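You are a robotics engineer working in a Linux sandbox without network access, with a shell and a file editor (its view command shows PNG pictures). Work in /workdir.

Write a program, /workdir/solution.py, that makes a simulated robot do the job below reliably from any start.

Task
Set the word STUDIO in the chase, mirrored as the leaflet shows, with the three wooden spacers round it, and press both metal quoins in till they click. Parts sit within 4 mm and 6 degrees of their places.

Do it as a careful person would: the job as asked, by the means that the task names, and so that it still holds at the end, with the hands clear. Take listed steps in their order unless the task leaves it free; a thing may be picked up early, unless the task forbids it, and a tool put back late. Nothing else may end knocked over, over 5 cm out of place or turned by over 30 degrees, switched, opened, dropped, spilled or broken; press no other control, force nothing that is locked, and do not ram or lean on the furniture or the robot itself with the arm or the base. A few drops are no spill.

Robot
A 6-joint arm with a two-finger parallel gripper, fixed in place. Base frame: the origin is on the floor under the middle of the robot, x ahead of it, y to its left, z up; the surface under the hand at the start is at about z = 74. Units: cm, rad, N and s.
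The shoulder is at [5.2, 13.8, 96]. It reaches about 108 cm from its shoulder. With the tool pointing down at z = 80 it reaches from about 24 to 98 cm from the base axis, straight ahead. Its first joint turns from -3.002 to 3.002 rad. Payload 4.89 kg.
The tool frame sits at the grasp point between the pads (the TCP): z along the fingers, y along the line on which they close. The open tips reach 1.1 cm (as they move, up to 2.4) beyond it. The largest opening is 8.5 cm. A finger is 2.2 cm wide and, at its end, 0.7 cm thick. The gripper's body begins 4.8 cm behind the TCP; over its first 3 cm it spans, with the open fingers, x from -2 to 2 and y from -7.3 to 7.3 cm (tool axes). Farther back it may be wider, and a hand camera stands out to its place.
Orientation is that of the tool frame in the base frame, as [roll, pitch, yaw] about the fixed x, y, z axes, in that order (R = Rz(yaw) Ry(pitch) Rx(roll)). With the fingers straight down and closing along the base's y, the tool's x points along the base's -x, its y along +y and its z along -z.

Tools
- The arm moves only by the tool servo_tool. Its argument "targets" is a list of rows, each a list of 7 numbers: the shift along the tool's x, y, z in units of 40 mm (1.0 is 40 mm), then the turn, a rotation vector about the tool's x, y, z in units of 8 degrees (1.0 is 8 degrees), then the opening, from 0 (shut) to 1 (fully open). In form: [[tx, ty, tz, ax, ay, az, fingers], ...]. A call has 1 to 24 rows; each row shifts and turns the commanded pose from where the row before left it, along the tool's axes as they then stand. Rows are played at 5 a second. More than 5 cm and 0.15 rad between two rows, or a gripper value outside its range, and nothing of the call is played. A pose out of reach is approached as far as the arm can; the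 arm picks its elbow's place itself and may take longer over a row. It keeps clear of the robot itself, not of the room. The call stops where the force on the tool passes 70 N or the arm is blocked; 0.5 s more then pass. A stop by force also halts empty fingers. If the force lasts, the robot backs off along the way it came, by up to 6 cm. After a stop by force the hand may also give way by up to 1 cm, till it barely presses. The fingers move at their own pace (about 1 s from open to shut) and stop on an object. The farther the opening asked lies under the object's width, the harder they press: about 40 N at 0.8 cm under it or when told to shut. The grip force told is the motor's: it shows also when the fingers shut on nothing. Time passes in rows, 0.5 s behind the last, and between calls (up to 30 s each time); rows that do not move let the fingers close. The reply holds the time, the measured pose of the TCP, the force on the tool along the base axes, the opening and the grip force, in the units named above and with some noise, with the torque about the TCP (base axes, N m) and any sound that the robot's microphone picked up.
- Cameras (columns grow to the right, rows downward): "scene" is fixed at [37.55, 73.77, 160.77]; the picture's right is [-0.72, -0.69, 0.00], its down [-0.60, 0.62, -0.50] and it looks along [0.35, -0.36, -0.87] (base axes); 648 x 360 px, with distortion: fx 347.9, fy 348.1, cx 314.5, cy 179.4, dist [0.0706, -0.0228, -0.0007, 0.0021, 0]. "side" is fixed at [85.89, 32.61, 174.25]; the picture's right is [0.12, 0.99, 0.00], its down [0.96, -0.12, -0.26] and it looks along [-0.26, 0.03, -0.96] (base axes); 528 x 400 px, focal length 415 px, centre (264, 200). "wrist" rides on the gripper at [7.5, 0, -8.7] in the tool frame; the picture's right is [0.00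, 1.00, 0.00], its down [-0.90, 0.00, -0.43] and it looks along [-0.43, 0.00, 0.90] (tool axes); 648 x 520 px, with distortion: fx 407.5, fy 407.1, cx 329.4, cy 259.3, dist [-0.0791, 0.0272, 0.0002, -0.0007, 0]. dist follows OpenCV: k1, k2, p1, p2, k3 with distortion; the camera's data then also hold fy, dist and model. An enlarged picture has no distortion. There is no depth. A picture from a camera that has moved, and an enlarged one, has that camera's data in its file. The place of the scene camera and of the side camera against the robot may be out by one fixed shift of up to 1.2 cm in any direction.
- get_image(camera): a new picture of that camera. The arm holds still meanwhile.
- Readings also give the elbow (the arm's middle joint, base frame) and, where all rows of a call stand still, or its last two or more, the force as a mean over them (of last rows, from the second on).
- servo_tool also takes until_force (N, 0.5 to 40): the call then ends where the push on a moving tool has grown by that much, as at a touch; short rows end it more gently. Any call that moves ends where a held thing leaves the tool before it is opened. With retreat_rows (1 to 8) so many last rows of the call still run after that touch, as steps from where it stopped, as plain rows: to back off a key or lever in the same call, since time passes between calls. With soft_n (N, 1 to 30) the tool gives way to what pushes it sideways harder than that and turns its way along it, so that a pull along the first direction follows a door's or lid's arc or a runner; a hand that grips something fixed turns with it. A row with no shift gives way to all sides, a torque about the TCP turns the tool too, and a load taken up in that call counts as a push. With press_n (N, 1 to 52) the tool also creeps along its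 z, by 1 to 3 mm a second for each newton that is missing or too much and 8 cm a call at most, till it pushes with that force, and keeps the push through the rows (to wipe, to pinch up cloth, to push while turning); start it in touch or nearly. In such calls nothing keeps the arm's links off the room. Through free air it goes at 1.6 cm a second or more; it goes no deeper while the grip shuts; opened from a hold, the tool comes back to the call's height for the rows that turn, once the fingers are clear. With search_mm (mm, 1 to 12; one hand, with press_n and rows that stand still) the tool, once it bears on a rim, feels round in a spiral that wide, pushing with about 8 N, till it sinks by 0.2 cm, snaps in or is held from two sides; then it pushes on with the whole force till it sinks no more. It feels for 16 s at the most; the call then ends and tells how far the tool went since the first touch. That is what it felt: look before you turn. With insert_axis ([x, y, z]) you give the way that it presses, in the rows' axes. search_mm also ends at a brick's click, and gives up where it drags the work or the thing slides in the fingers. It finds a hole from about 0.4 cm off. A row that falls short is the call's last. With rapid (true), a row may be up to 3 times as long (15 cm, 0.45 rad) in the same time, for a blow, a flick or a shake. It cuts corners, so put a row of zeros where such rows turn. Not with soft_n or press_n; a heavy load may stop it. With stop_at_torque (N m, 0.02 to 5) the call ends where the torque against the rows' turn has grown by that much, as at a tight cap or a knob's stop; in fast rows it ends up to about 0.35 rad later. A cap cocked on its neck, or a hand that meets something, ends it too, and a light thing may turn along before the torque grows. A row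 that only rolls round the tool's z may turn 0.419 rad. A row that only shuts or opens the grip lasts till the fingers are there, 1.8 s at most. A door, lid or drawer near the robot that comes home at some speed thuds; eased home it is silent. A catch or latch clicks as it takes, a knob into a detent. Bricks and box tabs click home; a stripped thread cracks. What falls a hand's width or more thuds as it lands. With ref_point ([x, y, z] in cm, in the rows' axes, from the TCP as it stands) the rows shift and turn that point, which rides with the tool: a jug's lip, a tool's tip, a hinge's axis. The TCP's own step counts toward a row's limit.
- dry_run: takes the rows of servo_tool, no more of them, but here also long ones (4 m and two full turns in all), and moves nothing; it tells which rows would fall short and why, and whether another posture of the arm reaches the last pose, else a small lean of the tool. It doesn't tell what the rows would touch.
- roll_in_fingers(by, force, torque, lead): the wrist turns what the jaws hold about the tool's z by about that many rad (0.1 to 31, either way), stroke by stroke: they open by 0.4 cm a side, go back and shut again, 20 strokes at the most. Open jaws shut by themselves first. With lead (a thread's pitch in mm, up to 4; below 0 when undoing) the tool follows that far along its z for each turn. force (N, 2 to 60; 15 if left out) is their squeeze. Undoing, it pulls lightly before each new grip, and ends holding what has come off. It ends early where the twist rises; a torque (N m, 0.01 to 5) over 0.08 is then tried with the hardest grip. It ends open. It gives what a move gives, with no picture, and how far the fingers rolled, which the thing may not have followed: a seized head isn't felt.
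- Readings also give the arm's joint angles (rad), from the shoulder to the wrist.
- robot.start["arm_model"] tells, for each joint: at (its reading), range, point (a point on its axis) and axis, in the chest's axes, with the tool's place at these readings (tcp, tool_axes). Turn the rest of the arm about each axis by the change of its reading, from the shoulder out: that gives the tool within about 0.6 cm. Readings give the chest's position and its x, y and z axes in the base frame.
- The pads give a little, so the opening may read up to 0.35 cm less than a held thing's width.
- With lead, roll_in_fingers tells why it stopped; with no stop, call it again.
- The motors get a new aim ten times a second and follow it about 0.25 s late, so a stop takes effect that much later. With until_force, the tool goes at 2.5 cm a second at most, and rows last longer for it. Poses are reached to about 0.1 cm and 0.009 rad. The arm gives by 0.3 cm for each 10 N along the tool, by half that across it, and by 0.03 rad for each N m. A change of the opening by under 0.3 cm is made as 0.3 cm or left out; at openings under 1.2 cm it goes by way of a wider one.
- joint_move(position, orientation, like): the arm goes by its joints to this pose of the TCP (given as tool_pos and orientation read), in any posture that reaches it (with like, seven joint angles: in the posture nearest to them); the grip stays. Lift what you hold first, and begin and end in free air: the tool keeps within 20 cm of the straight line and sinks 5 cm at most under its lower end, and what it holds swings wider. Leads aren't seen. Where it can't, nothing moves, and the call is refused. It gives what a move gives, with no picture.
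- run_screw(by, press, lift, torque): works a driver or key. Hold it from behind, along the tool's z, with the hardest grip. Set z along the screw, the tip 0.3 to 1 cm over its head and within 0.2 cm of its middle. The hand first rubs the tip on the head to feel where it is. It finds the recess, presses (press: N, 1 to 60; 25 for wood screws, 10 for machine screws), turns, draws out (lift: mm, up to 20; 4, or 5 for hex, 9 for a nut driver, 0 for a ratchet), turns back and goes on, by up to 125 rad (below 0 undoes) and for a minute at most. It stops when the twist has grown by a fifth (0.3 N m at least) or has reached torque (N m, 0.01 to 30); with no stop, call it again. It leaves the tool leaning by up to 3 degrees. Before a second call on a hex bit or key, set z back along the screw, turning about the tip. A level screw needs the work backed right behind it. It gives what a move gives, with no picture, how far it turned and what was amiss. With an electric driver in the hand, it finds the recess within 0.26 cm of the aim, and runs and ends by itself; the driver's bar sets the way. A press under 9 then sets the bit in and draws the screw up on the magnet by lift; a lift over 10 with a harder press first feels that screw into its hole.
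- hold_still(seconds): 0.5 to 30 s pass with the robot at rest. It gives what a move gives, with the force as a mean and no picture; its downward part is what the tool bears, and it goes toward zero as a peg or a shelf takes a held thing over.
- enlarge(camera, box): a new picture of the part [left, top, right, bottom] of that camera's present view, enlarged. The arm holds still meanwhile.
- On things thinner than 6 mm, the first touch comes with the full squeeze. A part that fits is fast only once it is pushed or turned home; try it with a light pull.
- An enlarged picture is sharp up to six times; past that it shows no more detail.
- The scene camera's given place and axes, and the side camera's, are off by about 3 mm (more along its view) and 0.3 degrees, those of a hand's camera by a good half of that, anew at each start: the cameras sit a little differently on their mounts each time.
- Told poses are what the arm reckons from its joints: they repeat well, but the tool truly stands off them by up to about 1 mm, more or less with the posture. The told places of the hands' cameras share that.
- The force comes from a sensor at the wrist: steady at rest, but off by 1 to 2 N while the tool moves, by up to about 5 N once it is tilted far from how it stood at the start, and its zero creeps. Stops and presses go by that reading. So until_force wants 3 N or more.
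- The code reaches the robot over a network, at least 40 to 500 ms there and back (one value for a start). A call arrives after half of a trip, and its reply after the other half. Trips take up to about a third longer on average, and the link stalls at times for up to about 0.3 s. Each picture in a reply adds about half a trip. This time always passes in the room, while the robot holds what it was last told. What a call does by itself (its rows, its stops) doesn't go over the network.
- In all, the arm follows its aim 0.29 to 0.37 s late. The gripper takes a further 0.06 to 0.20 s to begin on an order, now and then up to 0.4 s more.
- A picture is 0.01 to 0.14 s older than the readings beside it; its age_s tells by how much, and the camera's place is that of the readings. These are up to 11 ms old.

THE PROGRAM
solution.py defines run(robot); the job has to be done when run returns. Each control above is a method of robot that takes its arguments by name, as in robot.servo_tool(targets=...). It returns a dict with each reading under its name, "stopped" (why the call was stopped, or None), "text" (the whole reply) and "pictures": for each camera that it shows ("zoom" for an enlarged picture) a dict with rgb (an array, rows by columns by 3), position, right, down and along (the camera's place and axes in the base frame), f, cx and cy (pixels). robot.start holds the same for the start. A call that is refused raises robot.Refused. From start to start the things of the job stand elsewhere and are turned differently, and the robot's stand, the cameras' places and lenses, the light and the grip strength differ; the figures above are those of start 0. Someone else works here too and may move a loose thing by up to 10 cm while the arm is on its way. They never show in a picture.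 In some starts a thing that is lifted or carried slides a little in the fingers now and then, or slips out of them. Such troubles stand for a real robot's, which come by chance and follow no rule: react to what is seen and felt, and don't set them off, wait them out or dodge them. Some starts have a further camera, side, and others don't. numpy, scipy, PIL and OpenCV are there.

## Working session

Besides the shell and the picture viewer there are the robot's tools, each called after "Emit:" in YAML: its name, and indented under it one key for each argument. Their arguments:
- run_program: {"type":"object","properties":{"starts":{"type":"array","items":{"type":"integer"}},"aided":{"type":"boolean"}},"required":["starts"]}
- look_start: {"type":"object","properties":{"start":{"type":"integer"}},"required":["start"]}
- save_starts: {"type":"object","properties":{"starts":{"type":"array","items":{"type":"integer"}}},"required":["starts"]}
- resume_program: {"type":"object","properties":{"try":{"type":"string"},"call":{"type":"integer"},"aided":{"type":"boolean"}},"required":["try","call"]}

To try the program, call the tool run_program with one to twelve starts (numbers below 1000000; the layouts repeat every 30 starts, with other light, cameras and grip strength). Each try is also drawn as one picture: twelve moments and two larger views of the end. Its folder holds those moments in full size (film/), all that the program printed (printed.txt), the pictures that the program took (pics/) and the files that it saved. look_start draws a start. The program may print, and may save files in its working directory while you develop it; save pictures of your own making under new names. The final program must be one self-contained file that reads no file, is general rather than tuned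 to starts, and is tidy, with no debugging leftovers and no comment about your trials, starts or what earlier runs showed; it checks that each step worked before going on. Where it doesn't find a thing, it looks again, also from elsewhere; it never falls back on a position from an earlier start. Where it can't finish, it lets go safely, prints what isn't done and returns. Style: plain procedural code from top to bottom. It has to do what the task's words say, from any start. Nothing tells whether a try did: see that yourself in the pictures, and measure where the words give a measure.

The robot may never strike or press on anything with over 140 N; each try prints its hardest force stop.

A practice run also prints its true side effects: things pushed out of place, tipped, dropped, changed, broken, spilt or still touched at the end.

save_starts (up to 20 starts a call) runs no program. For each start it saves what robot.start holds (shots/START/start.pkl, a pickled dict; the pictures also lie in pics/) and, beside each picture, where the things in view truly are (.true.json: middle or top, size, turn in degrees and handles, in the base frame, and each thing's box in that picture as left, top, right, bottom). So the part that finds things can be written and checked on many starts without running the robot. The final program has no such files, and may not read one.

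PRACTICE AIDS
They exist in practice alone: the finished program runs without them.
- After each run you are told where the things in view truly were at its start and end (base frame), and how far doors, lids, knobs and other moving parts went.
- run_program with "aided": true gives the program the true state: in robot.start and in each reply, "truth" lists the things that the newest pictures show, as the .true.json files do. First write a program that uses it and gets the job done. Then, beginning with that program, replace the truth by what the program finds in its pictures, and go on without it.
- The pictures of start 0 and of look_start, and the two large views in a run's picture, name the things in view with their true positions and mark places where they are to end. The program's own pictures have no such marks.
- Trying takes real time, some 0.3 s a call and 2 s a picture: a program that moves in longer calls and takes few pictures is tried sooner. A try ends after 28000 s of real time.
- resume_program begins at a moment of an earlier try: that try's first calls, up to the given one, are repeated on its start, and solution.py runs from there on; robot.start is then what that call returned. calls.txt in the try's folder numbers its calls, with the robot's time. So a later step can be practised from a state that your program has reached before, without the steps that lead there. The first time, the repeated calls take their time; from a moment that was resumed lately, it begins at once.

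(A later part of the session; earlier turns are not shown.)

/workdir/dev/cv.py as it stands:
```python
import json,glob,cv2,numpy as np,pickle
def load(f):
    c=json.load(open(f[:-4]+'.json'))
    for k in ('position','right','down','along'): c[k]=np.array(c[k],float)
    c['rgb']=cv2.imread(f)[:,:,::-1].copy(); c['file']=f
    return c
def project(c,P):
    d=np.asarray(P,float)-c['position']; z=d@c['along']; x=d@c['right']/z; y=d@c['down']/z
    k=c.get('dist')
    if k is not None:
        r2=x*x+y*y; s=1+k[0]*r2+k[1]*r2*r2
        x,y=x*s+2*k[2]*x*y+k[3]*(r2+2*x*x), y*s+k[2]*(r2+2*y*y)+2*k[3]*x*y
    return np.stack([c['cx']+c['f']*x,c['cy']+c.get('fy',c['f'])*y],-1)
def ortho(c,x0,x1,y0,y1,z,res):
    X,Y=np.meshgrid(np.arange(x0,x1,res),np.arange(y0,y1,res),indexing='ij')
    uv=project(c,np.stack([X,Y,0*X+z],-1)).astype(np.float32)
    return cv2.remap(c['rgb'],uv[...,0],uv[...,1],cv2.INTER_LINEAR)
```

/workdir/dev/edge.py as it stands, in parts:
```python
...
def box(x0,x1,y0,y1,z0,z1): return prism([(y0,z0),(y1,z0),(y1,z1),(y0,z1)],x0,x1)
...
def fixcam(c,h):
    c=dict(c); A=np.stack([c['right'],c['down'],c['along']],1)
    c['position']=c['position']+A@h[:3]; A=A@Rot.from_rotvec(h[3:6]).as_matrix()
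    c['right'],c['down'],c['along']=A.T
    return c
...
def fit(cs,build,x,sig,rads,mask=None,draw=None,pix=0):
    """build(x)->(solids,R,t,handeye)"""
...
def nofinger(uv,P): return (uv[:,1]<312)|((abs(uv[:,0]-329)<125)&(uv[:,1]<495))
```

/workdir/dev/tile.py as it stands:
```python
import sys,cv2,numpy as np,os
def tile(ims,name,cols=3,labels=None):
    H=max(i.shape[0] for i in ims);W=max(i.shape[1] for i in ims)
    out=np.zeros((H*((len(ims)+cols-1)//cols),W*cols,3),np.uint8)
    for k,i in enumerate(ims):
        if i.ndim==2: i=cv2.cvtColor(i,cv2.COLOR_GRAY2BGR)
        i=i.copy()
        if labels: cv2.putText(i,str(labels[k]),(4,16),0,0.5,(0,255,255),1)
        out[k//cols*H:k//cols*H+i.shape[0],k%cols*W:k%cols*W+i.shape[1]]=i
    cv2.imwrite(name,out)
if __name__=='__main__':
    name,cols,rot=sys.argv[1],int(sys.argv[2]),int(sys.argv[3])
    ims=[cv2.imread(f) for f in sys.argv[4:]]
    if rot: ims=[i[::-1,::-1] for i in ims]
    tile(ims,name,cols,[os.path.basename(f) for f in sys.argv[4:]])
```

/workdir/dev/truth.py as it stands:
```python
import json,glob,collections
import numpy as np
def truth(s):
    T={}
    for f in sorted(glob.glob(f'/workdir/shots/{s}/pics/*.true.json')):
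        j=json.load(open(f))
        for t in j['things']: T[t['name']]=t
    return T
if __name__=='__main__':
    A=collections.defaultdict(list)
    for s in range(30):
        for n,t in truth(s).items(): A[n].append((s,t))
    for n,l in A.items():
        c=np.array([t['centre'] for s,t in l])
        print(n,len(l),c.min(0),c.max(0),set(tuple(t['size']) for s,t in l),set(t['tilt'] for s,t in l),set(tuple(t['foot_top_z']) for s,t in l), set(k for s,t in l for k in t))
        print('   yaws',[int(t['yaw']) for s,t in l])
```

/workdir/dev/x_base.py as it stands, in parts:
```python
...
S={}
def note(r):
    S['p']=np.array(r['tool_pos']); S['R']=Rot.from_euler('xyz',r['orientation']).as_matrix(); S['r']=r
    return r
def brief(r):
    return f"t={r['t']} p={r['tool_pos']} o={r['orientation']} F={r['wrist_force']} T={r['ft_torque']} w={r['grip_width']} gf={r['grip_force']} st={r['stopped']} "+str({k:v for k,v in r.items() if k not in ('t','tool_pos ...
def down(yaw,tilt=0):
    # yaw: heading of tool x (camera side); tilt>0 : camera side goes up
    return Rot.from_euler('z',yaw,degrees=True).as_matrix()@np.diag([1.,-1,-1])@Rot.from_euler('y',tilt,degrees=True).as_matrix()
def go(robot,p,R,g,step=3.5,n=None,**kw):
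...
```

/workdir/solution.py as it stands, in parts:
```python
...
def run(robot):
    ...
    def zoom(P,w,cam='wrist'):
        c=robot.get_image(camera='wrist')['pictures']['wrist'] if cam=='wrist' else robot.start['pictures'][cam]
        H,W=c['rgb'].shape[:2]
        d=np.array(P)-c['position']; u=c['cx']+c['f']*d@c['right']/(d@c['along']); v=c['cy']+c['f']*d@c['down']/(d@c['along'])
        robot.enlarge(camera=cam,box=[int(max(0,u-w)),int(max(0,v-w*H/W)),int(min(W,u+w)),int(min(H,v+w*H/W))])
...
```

Emit:
run_program:
  starts: [0,8]
  aided: true

```text
start 0: the program ran to its end; ended at 158 s after 86 calls; force stops 0; side effects: none; picture: runs/007_start0/film.png
truly, at the start (base frame, cm): wide furniture bar middle [83.1, 22.9, 74.9], turned -91.0 degrees; narrow furniture bar middle [51.4, 45.1, 74.9], turned 87.0 degrees; short furniture block middle [89.0, 56.9, 74.9], turned -50.0 degrees; letter o block middle [67.1, -2.7, 75.2], turned 97.0 degrees; letter i block middle [73.9, 13.6, 75.2], turned -37.0 degrees; letter d block middle [81.9, 4.8, 75.2], turned 151.0 degrees; letter u block middle [57.6, 55.4, 75.2], turned 162.0 degrees; letter t block middle [82.4, 47.5, 75.2], turned 166.0 degrees; letter s block middle [74.6, 63.1, 75.2], turned -158.0 degrees; short spring quoin middle [52.7, 25.6, 74.8], turned -174.0 degrees; long spring quoin middle [64.4, 12.8, 74.8], turned 177.0 degrees; letter l block middle [58.5, 2.5, 75.2], turned -92.0 degrees
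truly, at the end (base frame, cm): wide furniture bar middle [83.1, 22.9, 74.9], turned -91.0 degrees; narrow furniture bar middle [51.4, 45.1, 74.9], turned 87.0 degrees; short furniture block middle [89.0, 56.9, 74.9], turned -50.0 degrees; letter o block middle [67.1, -2.7, 75.2], turned 97.0 degrees; letter i block middle [73.9, 13.6, 75.2], turned -37.0 degrees; letter d block middle [81.9, 4.8, 75.2], turned 151.0 degrees; letter u block middle [57.6, 55.4, 75.2], turned 162.0 degrees; letter t block middle [82.4, 47.5, 75.2], turned 166.0 degrees; letter s block middle [74.6, 63.1, 75.2], turned -158.0 degrees; short spring quoin middle [52.7, 25.6, 74.8], turned -174.0 degrees; long spring quoin middle [64.4, 12.8, 74.8], turned 177.0 degrees; letter l block middle [58.5, 2.5, 75.2], turned -92.0 degrees; leaflet middle [103.3, 29.8, 87.3], turned -94.0 degrees; letter n block middle [68.0, 65.0, 75.2], turned -88.0 degrees
table [56.0, 35.01, 76.37] [0.0, 0.1, 0.3]
plate [67.99, 35.05, 77.19] [0.2, 0.3, 0.1]
plate [68.02, 28.06, 77.18] [0.2, 0.4, 0.6]
far wall [74.27, 35.04, 78.17] [0.7, 0.4, 0.7]
lug [63.41, 27.98, 78.17] [-0.3, 0.1, 0.3]
lug2 [71.29, 24.43, 78.19] [0.5, 0.6, 0.4]
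left wall [68.04, 46.54, 78.17] [-0.5, 0.4, 0.0]
(0, 1.5) [68.0, 44.37, 77.57] [-3.142, 0.0, -3.14] [-0.1, 0.5, -0.1] True
(0, -1.5) [71.31, 25.66, 77.55] [-3.142, 0.0, -3.14] [0.1, 1.3, -0.3] True
(0, -1.5) [67.62, 23.68, 77.59] [-3.142, 0.0, -3.14] [-0.4, -0.4, 1.3] True
(0, 1.5) [63.56, 36.93, 77.51] [-3.142, 0.0, -3.14] [-0.3, -0.5, -0.2] True
(0, -1.5) [63.54, 33.04, 77.55] [-3.142, 0.0, -3.14] [0.0, 1.1, 0.2] True
(1.5, 0) [71.69, 34.97, 77.56] [3.142, 0.005, 1.574] [-0.8, -0.3, -0.4] True
(-1.5, 0) [64.07, 28.02, 77.58] [-3.14, 0.005, 1.574] [-0.1, 0.9, 0.5] True
(-1.5, 0) [62.16, 35.01, 77.6] [3.142, 0.005, 1.573] [1.2, -0.1, -0.1] True
(1.5, 0) [68.84, 24.77, 77.55] [-3.14, 0.002, 1.574] [-0.7, 0.9, 0.1] True
(-1.5, 0) [66.14, 24.79, 77.59] [-3.14, 0.002, 1.574] [-0.8, 0.0, 0.5] True

start 8: the program ran to its end; ended at 159 s after 138 calls; force stops 0; side effects: none; picture: runs/007_start8/film.png
truly, at the start (base frame, cm): wide furniture bar middle [68.0, 30.7, 74.9], turned -93.0 degrees; narrow furniture bar middle [43.2, 13.5, 74.9], turned 77.0 degrees; short furniture block middle [73.7, 47.4, 74.9], turned 123.0 degrees; letter o block middle [45.8, -3.2, 75.2], turned 112.0 degrees; letter i block middle [74.3, -20.4, 75.2], turned -81.0 degrees; letter d block middle [65.2, -9.5, 75.2], turned -24.0 degrees; letter u block middle [54.8, 42.6, 75.2], turned -166.0 degrees; letter t block middle [48.0, 61.7, 75.2], turned 161.0 degrees; letter s block middle [61.9, 39.5, 75.2], turned -165.0 degrees; short spring quoin middle [70.2, -2.3, 74.8], turned 88.0 degrees; long spring quoin middle [54.0, -5.4, 74.8], turned 26.0 degrees; letter l block middle [48.5, -12.5, 75.2], turned -92.0 degrees; leaflet middle [90.9, 11.2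, 87.3], turned -87.0 degrees
truly, at the end (base frame, cm): wide furniture bar middle [68.0, 30.7, 74.9], turned -93.0 degrees; narrow furniture bar middle [43.2, 13.5, 74.9], turned 77.0 degrees; short furniture block middle [73.7, 47.4, 74.9], turned 123.0 degrees; letter o block middle [45.8, -3.2, 75.2], turned 112.0 degrees; letter i block middle [74.3, -20.4, 75.2], turned -81.0 degrees; letter d block middle [65.2, -9.5, 75.2], turned -24.0 degrees; letter u block middle [54.8, 42.6, 75.2], turned -166.0 degrees; letter t block middle [48.0, 61.7, 75.2], turned 161.0 degrees; letter s block middle [61.9, 39.5, 75.2], turned -165.0 degrees; short spring quoin middle [70.2, -2.3, 74.8], turned 88.0 degrees; long spring quoin middle [54.0, -5.4, 74.8], turned 26.0 degrees; letter n block middle [58.0, 50.0, 75.2], turned -88.0 degrees
letter i block [ 74.3 -20.4  75.2] -81.0
letter l block [ 48.5 -12.5  75.2] -92.0
letter d block [65.2 -9.5 75.2] -24.0
letter o block [45.8 -3.2 75.2] 112.0
letter s block [61.9 39.5 75.2] -165.0
letter u block [54.8 42.6 75.2] -166.0
short furniture block [73.7 47.4 74.9] 123.0
letter n block [58.  50.  75.2] -88.0
letter t block [48.  61.7 75.2] 161.0
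```

```bash
cd /workdir && python3 dev/tile.py v/a.png 3 0 runs/007_start0/pics/*zoom.png; cd dev; python3 - <<'E'
from cv import *
from tile import tile
fs=sorted(glob.glob('/workdir/runs/007_start8/pics/*zoom.png'))
ims=[cv2.resize(cv2.imread(f)[:,64:584],(380,380),interpolation=cv2.INTER_AREA) for f in fs[0::3]+fs[1:18:3]]
tile(ims,'../v/b.png',5)
E
```

```text
(no output)
```

View /workdir/v/a.png

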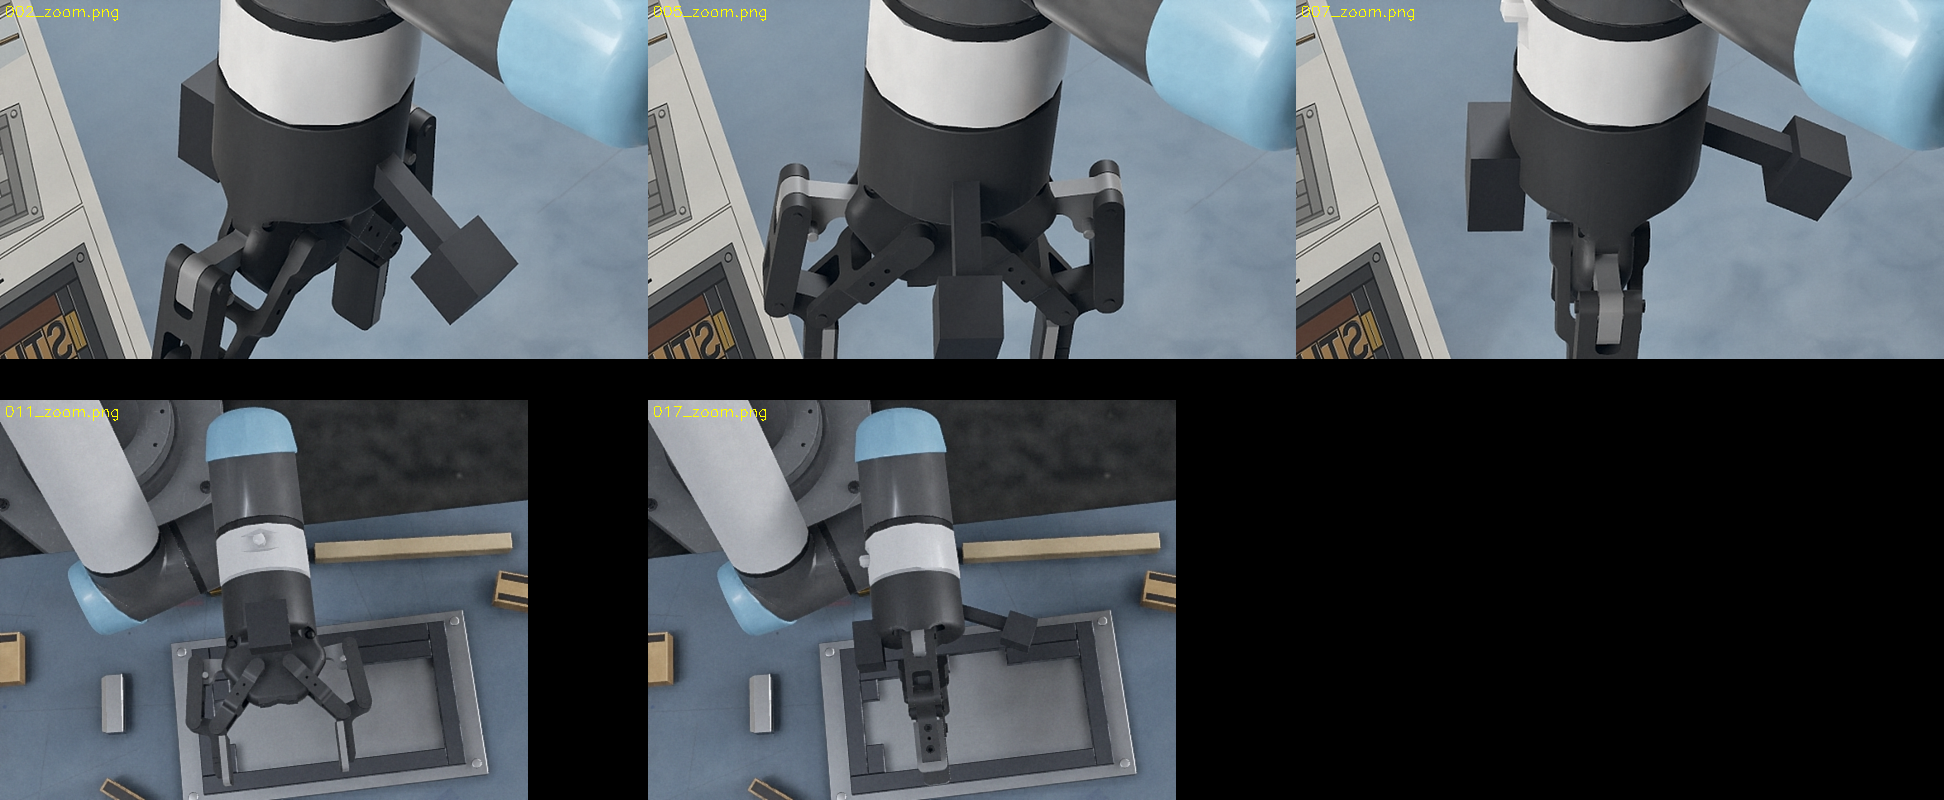

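View /workdir/v/b.png

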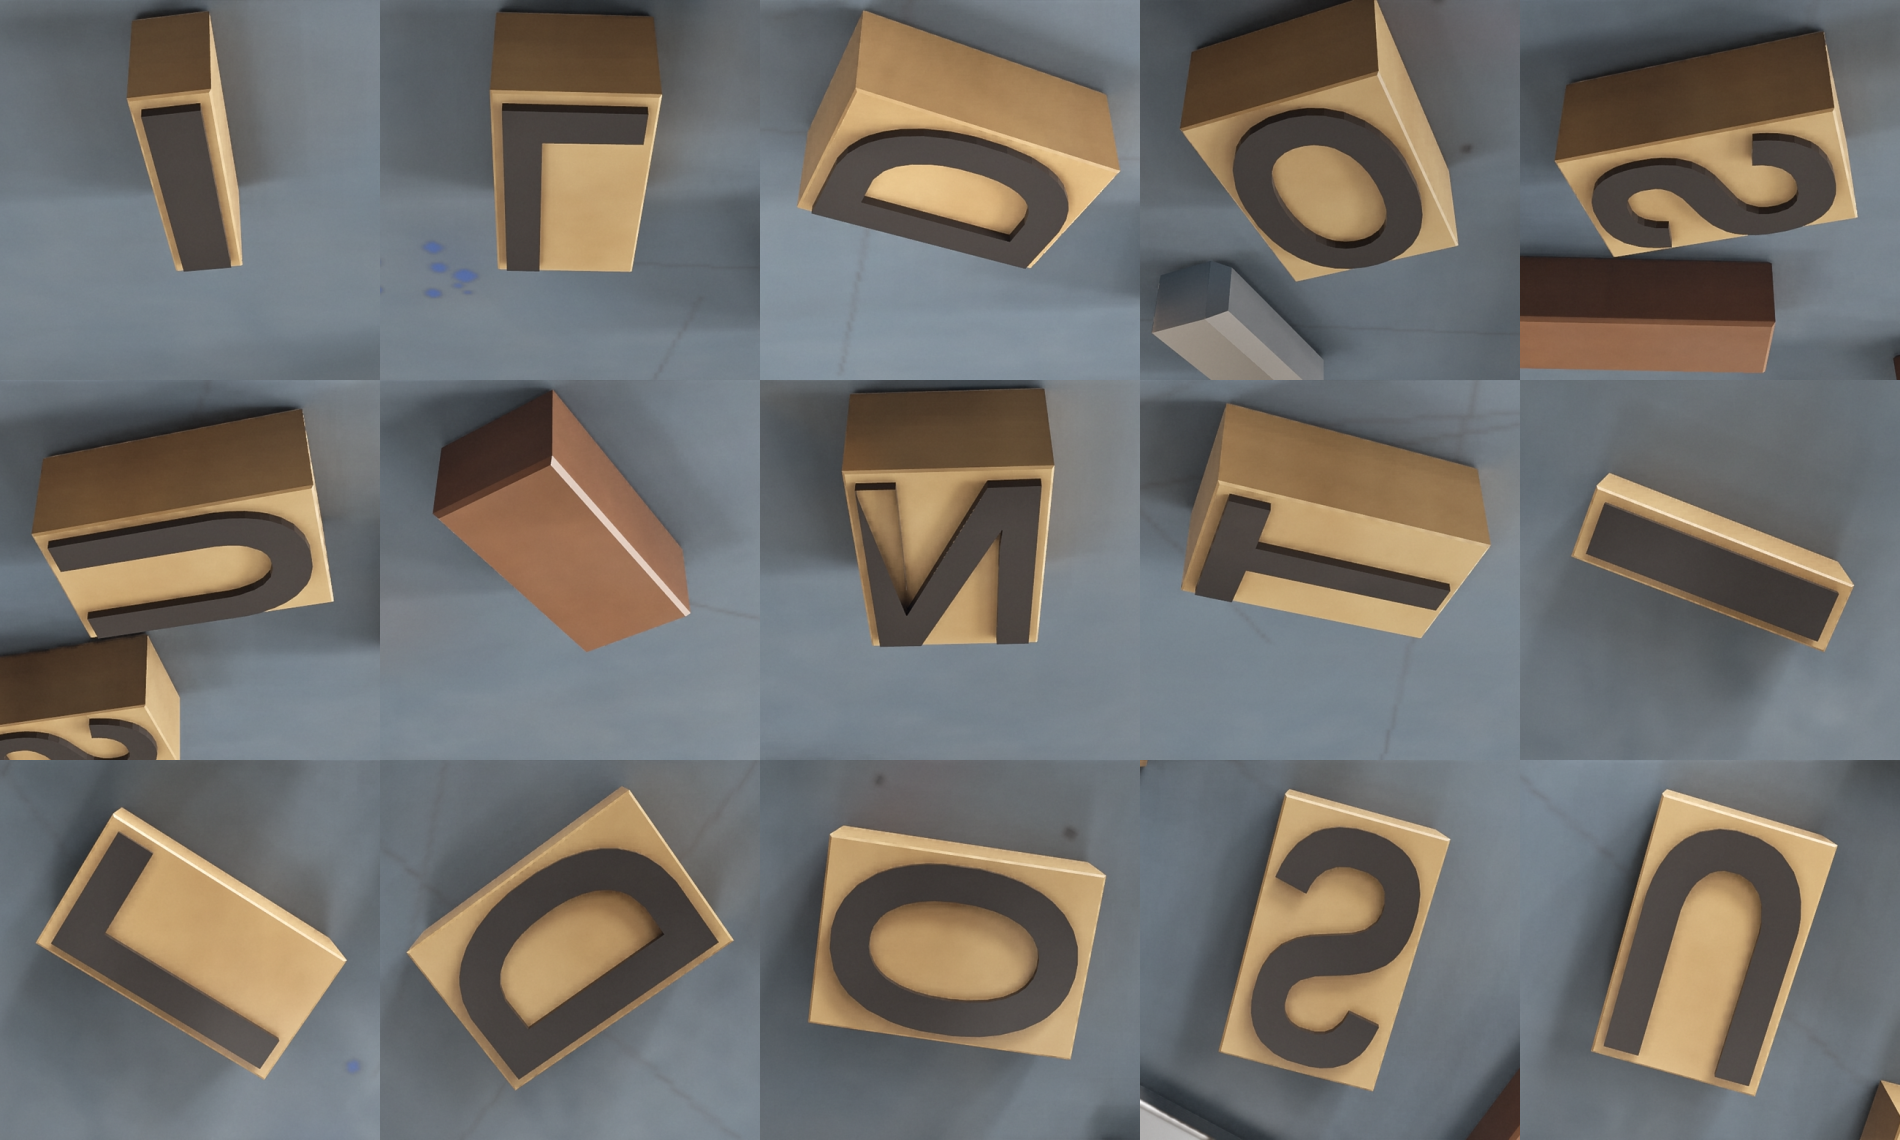

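```bash
cd /workdir && cat >> dev/edge.py <<'E'
def loft(rings):
    V=np.array([[p[0],p[1],r[4]] for r in rings for p in ((r[0],r[2]),(r[1],r[2]),(r[1],r[3]),(r[0],r[3]))],float)
    m=len(rings)-1; N=[];D=[];E=[]
    for k in range(m):
        for i in range(4):
            a,b=4*k+i,4*k+(i+1)%4
            n=np.cross(V[b]-V[a],V[a+4]-V[a]); n/=np.linalg.norm(n); N.append(n); D.append(n@V[a])
            E+=[(a,a+4,a,4*k+(i-1)%4),(a,b,a,a-4 if k else 4*m)]
            if k==m-1: E.append((a+4,b+4,a,4*m+1))
    N=np.array(N+[[0,0,-1],[0,0,1]]); D=np.array(D+[-V[0,2],V[-1,2]]); E=np.array(E)
    return dict(V=V,N=N,D=D,E=E[(N[E[:,2]]*N[E[:,3]]).sum(1)<0.99])
def cbox(x0,x1,y0,y1,z0,z1,c,d,s=(1,1,1,1)):
    return loft([(x0,x1,y0,y1,z0),(x0,x1,y0,y1,z1-d),(x0+c*s[0],x1-c*s[1],y0+c*s[2],y1-c*s[3],z1)])
E
cat > dev/t2.py <<'E'
from edge import *
fs=sorted(glob.glob('/workdir/runs/006_start0/pics/*wrist.png'))[1:21]
cs=[load(f) for f in fs]
P=dict(x=68.04,y=35.02,yaw=-1.569,a=10.35,b=4.72,wl=1.8,wr=1.8,wf=1.8,wn=1.8,qr=1.68,qn=1.68,g0=-2.95,g1=2.95,h0=-2.68,h1=1.83,p0=-14.33,p1=15.97,r0=-9.37,r1=7.56,c=0.12,d=0.12,px=0,hx=0.1,hy=-.15,hz=-.2,ra=0,rb=0,rc=0)
K=list(P)
def build(x):
    p=type('o',(),dict(zip(K,x)))
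    a,b=p.a,p.b; R_=a+p.qr; N=-b-p.qn; z=(74.8,75.8,p.c,p.d)
    sol=[box(p.p0,p.p1,p.r0,p.r1,74,74.8),cbox(-a-p.wl,-a,N-p.wn,b+p.wf,*z,(0,1,0,0)),cbox(-a,R_+p.wr,b,b+p.wf,*z,(0,0,1,0)),cbox(R_,R_+p.wr,N-p.wn,b,*z,(1,0,0,0)),cbox(-a,R_,N-p.wn,N,*z,(0,0,0,1)),
      cbox(-a,p.g0,N,-b,*z),cbox(p.g1,R_,N,-b,*z),cbox(a,R_,-b,p.h0,*z),cbox(a,R_,p.h1,b,*z)]
    return sol,Rot.from_euler('z',p.yaw).as_matrix(),np.array([p.x,p.y,0]),x[-6:]
for pix in (0,-0.5):
  x=np.array(list(P.values()),float); sig=np.full(len(x),1.); sig[-6:-3]=0.1; sig[-3:]=0.003
  x=fit(cs,build,x,sig,[4,3,3,2,2,1.5,1.5],lambda uv,P:nofinger(uv,P)&((P[:,2]>74.85)|((P[:,2]>74.7)&((abs(P[:,0]-.8)>14)|(abs(P[:,1]+.9)>8)))),pix=pix)
  print({k:round(float(v),3) for k,v in zip(K,x)})
h=x[-6:]
fs=sorted(glob.glob('/workdir/runs/006_start0/pics/*zoom.png'))
for f,x in ((fs[:3],[64.4,12.8,np.radians(177),5.8]),(fs[3:],[52.7,25.6,np.radians(96),4.4])):
    def bq(x):
        L,W,H,t,u,c=x[3:]; L/=2;W/=2
        return [loft([(-L,L,-W+t,W-t,-H/2),(-L,L,-W,W,u-H/2),(-L,L,-W,W,H/2-c),(-L+c,L-c,-W+c,W-c,H/2)])],Rot.from_euler('xz',[np.pi/2,x[2]]).as_matrix(),np.array([x[0],x[1],74+W]),h
    print(fit([load(i) for i in f],bq,np.array(x+[1.7,2.1,0.35,0.6,0.06]),np.ones(9),[20,15,10,6,4,3,3],pix=-0.5).round(3))
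E
python3 dev/t2.py
cat > dev/t3.py <<'E'
from edge import *
from tile import tile
fs=sorted(glob.glob('/workdir/runs/007_start8/pics/*zoom.png'))
L=[('I',74.3,-20.4,-81,1.4),('L',48.5,-12.5,-92,2.8),('D',65.2,-9.5,-24,3.4),('O',45.8,-3.2,112,3.6),('S',61.9,39.5,-165,3.1),('U',54.8,42.6,-166,3.3),('b',73.7,47.4,123,2.5),('N',58,50,-88,3.5),('T',48,61.7,161,3.1)]
h=np.zeros(6)
for rnd in range(2):
  H=[];ims=[]
  for k,(n,x,y,a,w) in enumerate(L):
    cs=[load(f) for f in fs[3*k:3*k+3]]
    def b(x): return [cbox(-x[3]/2,x[3]/2,-x[4]/2,x[4]/2,74,74+x[5],.05,.05)],Rot.from_euler('z',x[2]).as_matrix(),np.array([x[0],x[1],0]),x[6:]
    for c in cs:
        r=c['rgb'].astype(np.float32)+8; c['lin']=cv2.GaussianBlur(np.dstack([300*np.clip(np.log(r[...,0]/r[...,2]),-0.2,0.05)]*3),(0,0),1)
    x=np.r_[x,y,np.radians(a),w,5.08,1.9 if n=='b' else 2.15,h]
    x=fit(cs,b,x,np.r_[1,1,1,.001,.001,.001,[.1 if rnd==0 else 0.01]*3,[.0005]*3],[25,20,15,10,6],pix=-.5)
    for c in cs: del c['lin']
    x=fit(cs,b,x,np.r_[1,1,1,[.001 if rnd==0 else 1]*3,[.1 if rnd==0 else 0.001]*3,[.0001]*3],[5,4,3,3],pix=-.5)
    H.append(x[6:]); print(n,x.round(3))
    U,V=np.meshgrid(np.arange(-2,2,.01)+.005,-np.arange(-2.7,2.7,.01)-.005); _,R,t,hh=b(x)
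    o=[]
    for c in cs[1:]:
        uv=(project(fixcam(c,hh),np.stack([U,V,0*U+76.33],-1)@R.T+t)-.5).astype(np.float32); o.append(cv2.remap(c['rgb'],uv[...,0],uv[...,1],cv2.INTER_LINEAR))
    o=np.mean(o,0).astype(np.uint8); np.save(f'/workdir/dev/glyph_{n}.npy',o); o=o[:,:,::-1].copy()
    o[20::50,::4]=(255,0,0); o[::4,::50]=(255,0,0)
    if n!='b': ims.append(o)
  h=np.median(H,0)
tile(ims,'/workdir/v/a.png',4)
E
python3 dev/t3.py | grep -v ^n | tail -18
```

```text
n 19242 mad 0.30962165745552495
{'x': 68.046, 'y': 35.095, 'yaw': -1.57, 'a': 10.374, 'b': 4.754, 'wl': 1.64, 'wr': 1.85, 'wf': 1.671, 'wn': 1.874, 'qr': 1.67, 'qn': 1.636, 'g0': -2.869, 'g1': 3.011, 'h0': -2.688, 'h1': 1.873, 'p0': -14.246, 'p1': 16.04, 'r0': -9.368, 'r1': 7.551, 'c': 0.091, 'd': -0.01, 'px': 0.0, 'hx': 0.123, 'hy': -0.105, 'hz': -0.256, 'ra': -0.001, 'rb': -0.002, 'rc': 0.001}
n 21082 mad 0.27015061844953114
{'x': 68.059, 'y': 35.024, 'yaw': -1.57, 'a': 10.294, 'b': 4.752, 'wl': 1.793, 'wr': 1.847, 'wf': 1.663, 'wn': 1.873, 'qr': 1.682, 'qn': 1.652, 'g0': -2.928, 'g1': 2.936, 'h0': -2.691, 'h1': 1.869, 'p0': -14.311, 'p1': 15.97, 'r0': -9.384, 'r1': 7.537, 'c': 0.001, 'd': 0.004, 'px': 0.0, 'hx': 0.123, 'hy': -0.119, 'hz': -0.248, 'ra': -0.0, 'rb': -0.003, 'rc': 0.001}
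n 1071 mad 0.20823412127470345
[6.4391e+01 1.2832e+01 3.0970e+00 5.8020e+00 1.7200e+00 2.1000e+00
 1.5400e-01 4.9700e-01 2.0000e-03]
n 1259 mad 0.6359873395263103
[52.732 25.634  1.676  4.38   1.761  2.084  0.234  0.498  0.065]
I [ 7.4350e+01 -2.0364e+01 -1.4180e+00  1.4020e+00  5.0860e+00  2.1110e+00
  3.1000e-02 -7.3000e-02  2.1200e-01  0.0000e+00 -0.0000e+00 -0.0000e+00]
L [ 4.8547e+01 -1.2451e+01 -1.6060e+00  2.8120e+00  5.0640e+00  2.1300e+00
  4.2000e-02 -7.2000e-02  2.3900e-01  1.0000e-03 -0.0000e+00 -0.0000e+00]
D [ 6.5191e+01 -9.3960e+00 -4.1800e-01  3.4060e+00  5.0530e+00  2.1310e+00
  3.3000e-02 -5.9000e-02  2.2600e-01 -0.0000e+00 -0.0000e+00 -0.0000e+00]
O [ 4.5849e+01 -3.1650e+00  1.9510e+00  3.5620e+00  5.0530e+00  2.1600e+00
  3.7000e-02 -3.3000e-02  2.4400e-01  1.0000e-03 -0.0000e+00  1.0000e-03]
S [ 6.1928e+01  3.9579e+01 -2.8800e+00  3.0820e+00  5.0360e+00  2.1290e+00
  6.1000e-02 -4.3000e-02  2.5500e-01  0.0000e+00 -0.0000e+00 -0.0000e+00]
U [ 5.4827e+01  4.2622e+01 -2.8980e+00  3.3040e+00  5.0360e+00  2.1390e+00
  4.2000e-02 -4.6000e-02  2.6500e-01  1.0000e-03 -1.0000e-03  0.0000e+00]
b [ 7.3669e+01  4.7454e+01  2.1400e+00  2.4580e+00  5.0330e+00  1.8800e+00
  2.8000e-02 -4.6000e-02  1.5200e-01 -0.0000e+00  1.0000e-03  1.0000e-03]
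N [ 5.8004e+01  5.0054e+01 -1.5360e+00  3.4860e+00  5.0780e+00  2.1040e+00
  3.6000e-02 -5.3000e-02  2.3200e-01 -1.0000e-03 -0.0000e+00 -0.0000e+00]
T [ 4.8008e+01  6.1743e+01  2.8100e+00  3.0900e+00  5.0620e+00  2.1080e+00
  2.6000e-02 -5.7000e-02  2.0100e-01 -0.0000e+00  0.0000e+00  0.0000e+00]
```

View /workdir/v/a.png

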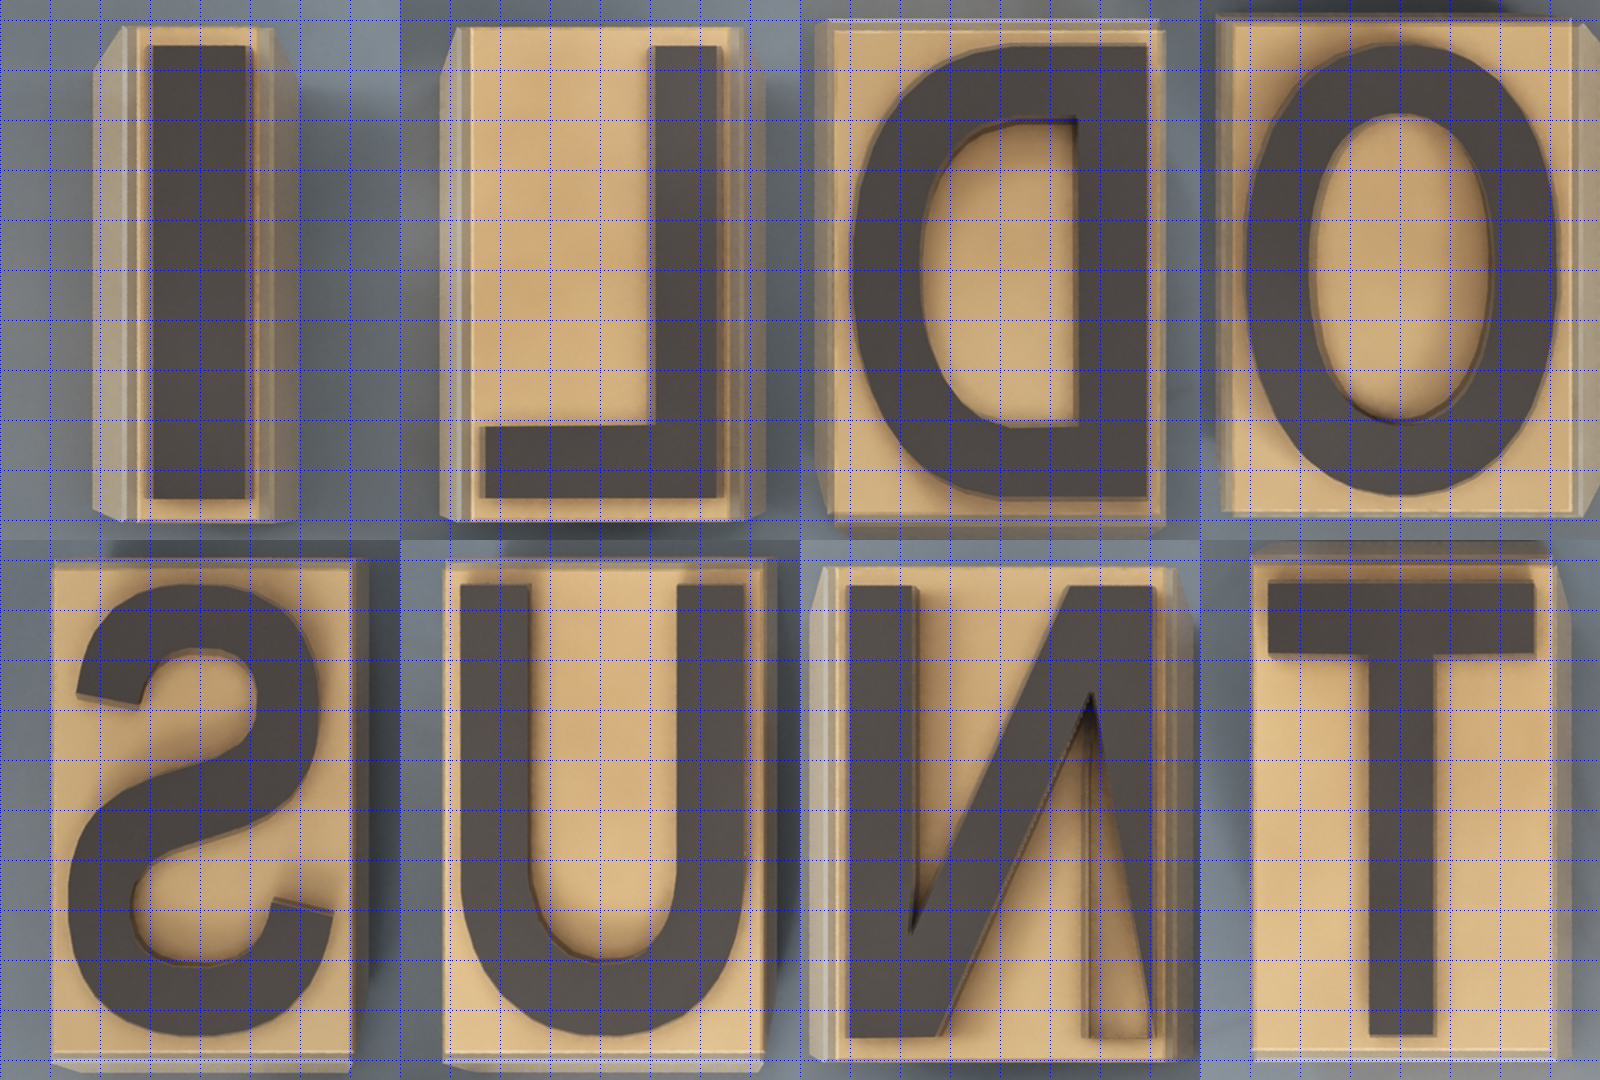

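```bash
cd /workdir && cat > dev/t4.py <<'E'
from edge import *
import json
RECT=[(-12.1,-10.35,-8.25,6.45),(-12.1,13.85,4.75,6.45),(12.05,13.85,-8.25,6.45),(-12.1,13.85,-8.25,-6.45),(-10.35,-2.95,-6.45,-4.75),(2.95,12.05,-6.45,-4.75),(10.35,12.05,-4.75,-2.68),(10.35,12.05,1.87,4.75)]
res=.3
out={}
for s in range(30):
    c=pickle.load(open(f'/workdir/shots/{s}/start.pkl','rb'))['pictures']['scene']
    O=np.log(ortho(c,20,120,-40,100,75.5,res).mean(2).astype(np.float32)+10)
    X,Y=np.mgrid[-60:61,-60:61]*res; best=[]
    for a in range(-180,180,6):
        co,si=np.cos(np.radians(a)),np.sin(np.radians(a)); U=X*co+Y*si; V=-X*si+Y*co
        m=(U>-14.3)&(U<16)&(V>-9.4)&(V<7.55); w=np.any([(U>r[0])&(U<r[1])&(V>r[2])&(V<r[3]) for r in RECT],0)
        t=(m&~w)/(m&~w).sum()-w/w.sum()
        r=cv2.filter2D(np.clip(O-cv2.blur(O,(25,25)),-.25,.25),-1,t.astype(np.float32))
        i,j=np.unravel_index(r.argmax(),r.shape); best.append((round(float(r.max()),2),a,round(20+i*res,1),round(-40+j*res,1)))
    best.sort(reverse=True); hit=c['position']+c['along']*(74-c['position'][2])/c['along'][2]
    print(s,[float(v) for v in best[0]],best[1][:2],hit[:2].round(),end=' | '); out[s]=[float(v) for v in best[0][2:]]
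json.dump(out,open('/workdir/dev/chase_rough.json','w'))
E
python3 dev/t4.py; cat > dev/t5.py <<'E'
from truth import *
import cv2
C=json.load(open('/workdir/dev/chase_rough.json'))
def pts(t):
    sx,sy=t['size'][:2]
    if 'quoin' in t['name']: sx,sy=[2.1 if v==1.7 else v for v in (sx,sy)]
    a=np.radians(t['yaw']); R=np.array([[np.cos(a),-np.sin(a)],[np.sin(a),np.cos(a)]])
    k=np.linspace(-1,1,60); P=np.vstack([np.c_[k,k*0+1],np.c_[k,k*0-1],np.c_[k*0+1,k],np.c_[k*0-1,k]])*[sx/2,sy/2]
    return P@R.T+t['centre'][:2]
G=[];rel=[]
for s in range(30):
    T=truth(s); T.pop('leaflet',0); c=C[str(s)]
    rel+=[np.array(t['centre'][:2])-c for t in T.values()]
    T['chase']=dict(name='chase',size=[30.3,16.9],yaw=-90,centre=[c[0]-.9,c[1]-.85])
    N=list(T);P={n:pts(T[n]) for n in N}
    for i,a in enumerate(N):
        for b in N[:i]: G.append((round(float(np.linalg.norm(P[a][:,None]-P[b][None],axis=2).min()),1),s,a[:9],b[:9]))
G.sort(); print(); print(G[:14]); rel=np.array(rel); print(rel.min(0),rel.max(0))
E
python3 dev/t5.py
```

```text
0 [0.34, -90.0, 69.2, 35.6] (0.25, 90) [72. 38.] | 1 [0.33, -90.0, 63.2, 19.1] (0.23, 90) [64. 20.] | 2 [0.34, -90.0, 68.9, 35.0] (0.25, 90) [70. 34.] | 3 [0.33, -90.0, 74.3, 25.7] (0.23, 90) [78. 23.] | 4 [0.28, -90.0, 68.0, 30.5] (0.2, 90) [69. 37.] | 5 [0.29, -90.0, 68.3, 30.5] (0.22, -96) [74. 21.] | 6 [0.33, -90.0, 53.3, 31.4] (0.23, 90) [51. 27.] | 7 [0.29, -90.0, 72.8, 32.0] (0.21, 90) [72. 29.] | 8 [0.33, -90.0, 57.5, 19.7] (0.23, 90) [60. 21.] | 9 [0.3, -90.0, 67.1, 25.4] (0.23, -96) [80. 26.] | 10 [0.19, -90.0, 58.1, 35.6] (0.15, -12) [62. 42.] | 11 [0.34, -90.0, 62.9, 29.9] (0.25, 90) [56. 28.] | 12 [0.28, -90.0, 67.4, 31.1] (0.2, 90) [67. 32.] | 13 [0.31, -90.0, 63.5, 35.9] (0.21, 90) [58. 36.] | 14 [0.33, -90.0, 62.3, 31.4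] (0.24, 90) [67. 26.] | 15 [0.32, -90.0, 62.6, 35.6] (0.23, 90) [66. 30.] | 16 [0.25, -90.0, 62.3, 20.3] (0.18, 90) [67. 27.] | 17 [0.34, -90.0, 57.5, 35.0] (0.26, 90) [62. 31.] | 18 [0.32, -90.0, 63.2, 35.6] (0.23, 90) [67. 37.] | 19 [0.28, -90.0, 67.4, 19.1] (0.21, 90) [66. 24.] | 20 [0.37, -90.0, 62.0, 19.7] (0.26, 90) [68. 19.] | 21 [0.28, -90.0, 73.1, 24.2] (0.21, 90) [73. 37.] | 22 [0.29, -90.0, 64.1, 24.8] (0.2, 90) [60. 28.] | 23 [0.25, -90.0, 57.5, 38.9] (0.18, 90) [57. 45.] | 24 [0.3, -90.0, 73.1, 34.4] (0.22, 90) [77. 42.] | 25 [0.29, -90.0, 52.4, 24.8] (0.22, 90) [57. 15.] | 26 [0.34, -90.0, 68.0, 29.0] (0.24, 90) [59. 29.] | 27 [0.25, -90.0, 66.8, 29.6] (0.2, -84) [77. 42.] | 28 [0.29, -90.0, 57.8, 21.2] (0.2, 90) [60. 29.] | 29 [0.32, -90.0, 67.4, 29.6] (0.22, 90) [77. 23.] | 
[(0.0, 13, 'chase', 'wide furn'), (0.0, 23, 'chase', 'wide furn'), (0.6, 3, 'chase', 'wide furn'), (0.6, 5, 'chase', 'narrow fu'), (0.7, 10, 'chase', 'wide furn'), (0.7, 14, 'chase', 'wide furn'), (0.8, 29, 'chase', 'letter d '), (0.8, 29, 'chase', 'narrow fu'), (0.9, 28, 'chase', 'letter s '), (1.0, 3, 'chase', 'short fur'), (1.0, 20, 'chase', 'narrow fu'), (1.0, 28, 'chase', 'short fur'), (1.2, 1, 'chase', 'narrow fu'), (1.2, 8, 'chase', 'wide furn')]
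[-19.1 -44.8] [34.  44.7]
```

```bash
cd /workdir && (cat dev/x_base.py; echo "import cv2"; sed -n '/^def project/,$p' dev/cv.py; sed -n '3,$p' dev/edge.py) > dev/x_head.py; cat > dev/x_mech.py <<'E'
def ext(w): return 2.4-5.6+np.sqrt(5.6**2-(w/2-0.65)**2)
def chase_solids():
    a,b=10.35,4.75; R_=a+1.68; N=-b-1.66; z=(74.8,75.8,.13,.13)
    return [box(-14.31,15.97,-9.38,7.54,74,74.8),cbox(-12.1,-a,-8.27,6.42,*z,(0,1,0,0)),cbox(-a,13.82,b,6.42,*z,(0,0,1,0)),cbox(R_,13.82,-8.27,b,*z,(1,0,0,0)),cbox(-a,R_,-8.27,N,*z,(0,0,0,1)),
      cbox(-a,-2.94,N,-b,*z),cbox(2.94,R_,N,-b,*z),cbox(a,R_,-b,-2.69,*z),cbox(a,R_,1.87,b,*z)]
def run(robot):
    note(robot.start)
    def pic(): 
        r=robot.get_image(camera='wrist'); T.update({t['name']:t for t in r['truth']}); return r['pictures']['wrist']
    def zoom(P,w):
        c=pic(); u,v=project(c,np.array(P,float))
        robot.enlarge(camera='wrist',box=[int(max(0,u-w)),int(max(0,v-w*.8)),int(min(648,u+w)),int(min(520,v+w*.8))])
    T={t['name']:t for t in robot.start['truth']}
    C=np.array([CX,CY]); H=[180]
    def mv(p,h,w,tilt=0,**kw):
        while abs(h-H[0])>150:
            H[0]+=np.sign(h-H[0])*100; go(robot,S['cmd'][0],down(H[0]),w/8.5)
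        H[0]=h
        return go(robot,p,down(h,tilt),w/8.5,**kw)
    def say(n,r): print(n,np.round(S['p']-S['cmd'][0],2),np.round(Rot.from_matrix(S['R']@S['cmd'][1].T).as_rotvec(),3),'uvz',np.round([C[1]-S['p'][1],S['p'][0]-C[0],S['p'][2]-74.8-ext(r['grip_width'])],2),brief(r).split(' F=')[1].replace('the force on the tool changed by as much as was asked','').replace("the commanded pose now lies on the row's line, as far along as the tool got",''))
    def where(n):
        pic(); t=T[n]; print('   ==',n,np.round([C[1]-t['centre'][1],t['centre'][0]-C[0]],2),t['yaw'],t['tilt'],t['foot_top_z'])
    cs=[]
    for d,h,t in [((2,0,92),180,-20),((-1,-5,86),90,0),((-3,0,84),180,10),((-1,5,86),270,0)]:
        mv([*(C+d[:2]),d[2]],h,8.5,t); cs.append(pic())
    x=fit(cs,lambda x:(chase_solids(),Rot.from_euler('z',x[2]).as_matrix(),np.array([x[0],x[1],0]),x[3:]),np.r_[C,-1.5708,np.zeros(6)],np.r_[1,1,1,[.1]*3,[.003]*3],[10,8,6,4,3,2],lambda uv,P:nofinger(uv,P)&((P[:,2]>74.85)|((P[:,2]>74.7)&((abs(P[:,0]-.8)>14)|(abs(P[:,1]+.9)>8)))),pix=-.5)
    print(x.round(3)); C=x[:2]
    def W(u,v,z): return np.array([C[0]+v,C[1]-u,74.8+z])
    if ZOOMS:
      for (u,v,h) in [(11,2.5,270),(11.5,-4.5,270),(3,-6,270),(-3,-6,180),(-10.5,-6,180),(-11,5,180),(12,5,90),(11.5,-4.5,90),(0,-6,90),(-10.5,-6,90),(-11,5,90)]:
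        R=down(h,10); mv(W(u,v,1)-R@(np.array([7.5,0,-8.7])+16*np.array([-.43,0,.9])),h,8.5,10); zoom(W(u,v,1),130)
    def pick(n,rel,w,h,ov,off=0,sym=False):
        t=T[n]; c=np.array(t['centre']); hd=(t['yaw']+rel)%360
        if sym and abs(hd-195)>90: hd=(hd+180)%360
        if hd<np.degrees(np.arctan2(c[1],c[0]-6))-5: hd+=360
        p=np.r_[c[:2]+off*down(hd)[:2,0],74+h-ov+ext(w)]
        mv([*S['cmd'][0][:2],83],H[0],w+1.4); mv([*p[:2],83],hd,w+1.4); say('down',mv(p,hd,w+1.4,until_force=8))
        say('shut',mv(p,hd,w-0.8)); say('up',mv(p+[0,0,5],hd,w-.8))
    def put(u,v,z,hd,w,h,ov):
        p=W(u,v,z+h-ov+ext(w)); mv(W(u,v,4+h-ov+ext(w)),hd,w-.8); say('over',mv(W(u,v,2.6+h-ov+ext(w)),hd,w-.8)); pic()
        say('lower',mv(p-[0,0,.3],hd,w-.8,n=20,until_force=4))
    def slide(du,dv,w,f=4): say('slide',mv(S['cmd'][0]+[dv,-du,0],H[0],w,n=max(6,int(np.hypot(du,dv)/.15)),until_force=f))
    def up(d,w): return mv(S['cmd'][0]+[0,0,d],H[0],w)
    def rel(w): say('open',up(0,w+.6)); up(3,w+.6)
    n='wide furniture bar'; pick(n,0,2.5,1.9,.7,2.5,True); put(0,3.45,0,90,2.5,1.9,.7) if 0 else put(-2.5,3.45,0,90,2.5,1.9,.7); slide(0,.4,1.7); rel(2.5); where(n)
    n='short furniture block'; pick(n,-90,2.5,1.9,.7,0,True); put(-8.8,-.6,0,180,2.5,1.9,.7); up(.1,1.7); slide(0,.6,1.7); slide(-.6,0,1.7); rel(2.5); where(n)
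    u=-7.8
    for l,w in zip('oiduts',(3.6,1.4,3.4,3.3,3.1,3.1)):
        n=f'letter {l} block'; off=.6 if l=='i' else 0
        pick(n,0,5.08,2.13,.95,off,l in 'oi')
        put(u+w/2+off+(.3 if l!='s' else .1),-1.85,0,270,5.08,2.13,.95); up(.1,4.28); slide(-.7,0,4.28,5); rel(5.08); where(n)
        up(0,0); mv(W(u+w/2+off,-5.9,4+2.4),270,0); say('pd',mv(W(u+w/2+off,-5.9,1.2+2.4),270,0,until_force=5)); slide(0,2.6,0,6); slide(0,-.5,0); up(3,0); up(0,8.5); where(n)
        u+=w
    n='narrow furniture bar'; pick(n,0,1.7,1.9,.55,2.5,True); put(-2.5,-3.8,0,90,1.7,1.9,.55); pic(); rel(1.7); up(0,8.5); where(n)
    for n,L,hd,(u,v) in (('long spring quoin',5.8,180,(0,-5.58)),('short spring quoin',4.4,270,(11.18,-.41))):
        c=np.array(T[n]['centre']); mv([*S['cmd'][0][:2],84],H[0],8.5)
        for h in (90,180,270): mv([*c[:2],82],h,8.5); pic()
E
cd dev; python3 - <<'E'
from edge import *
src=open('t4.py').read().replace('range(30)','[8]').replace("['scene']","['wrist']").replace('json.dump','#')
exec(src)
E
```

```text
8 [0.33, -90.0, 58.1, 20.0] (0.24, 90) [67. 14.] | 
```

```bash
cd /workdir && (cat dev/x_head.py; echo "CX,CY,ZOOMS=58.1,20.0,1"; cat dev/x_mech.py) > solution.py
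```

```text
(no output)
```

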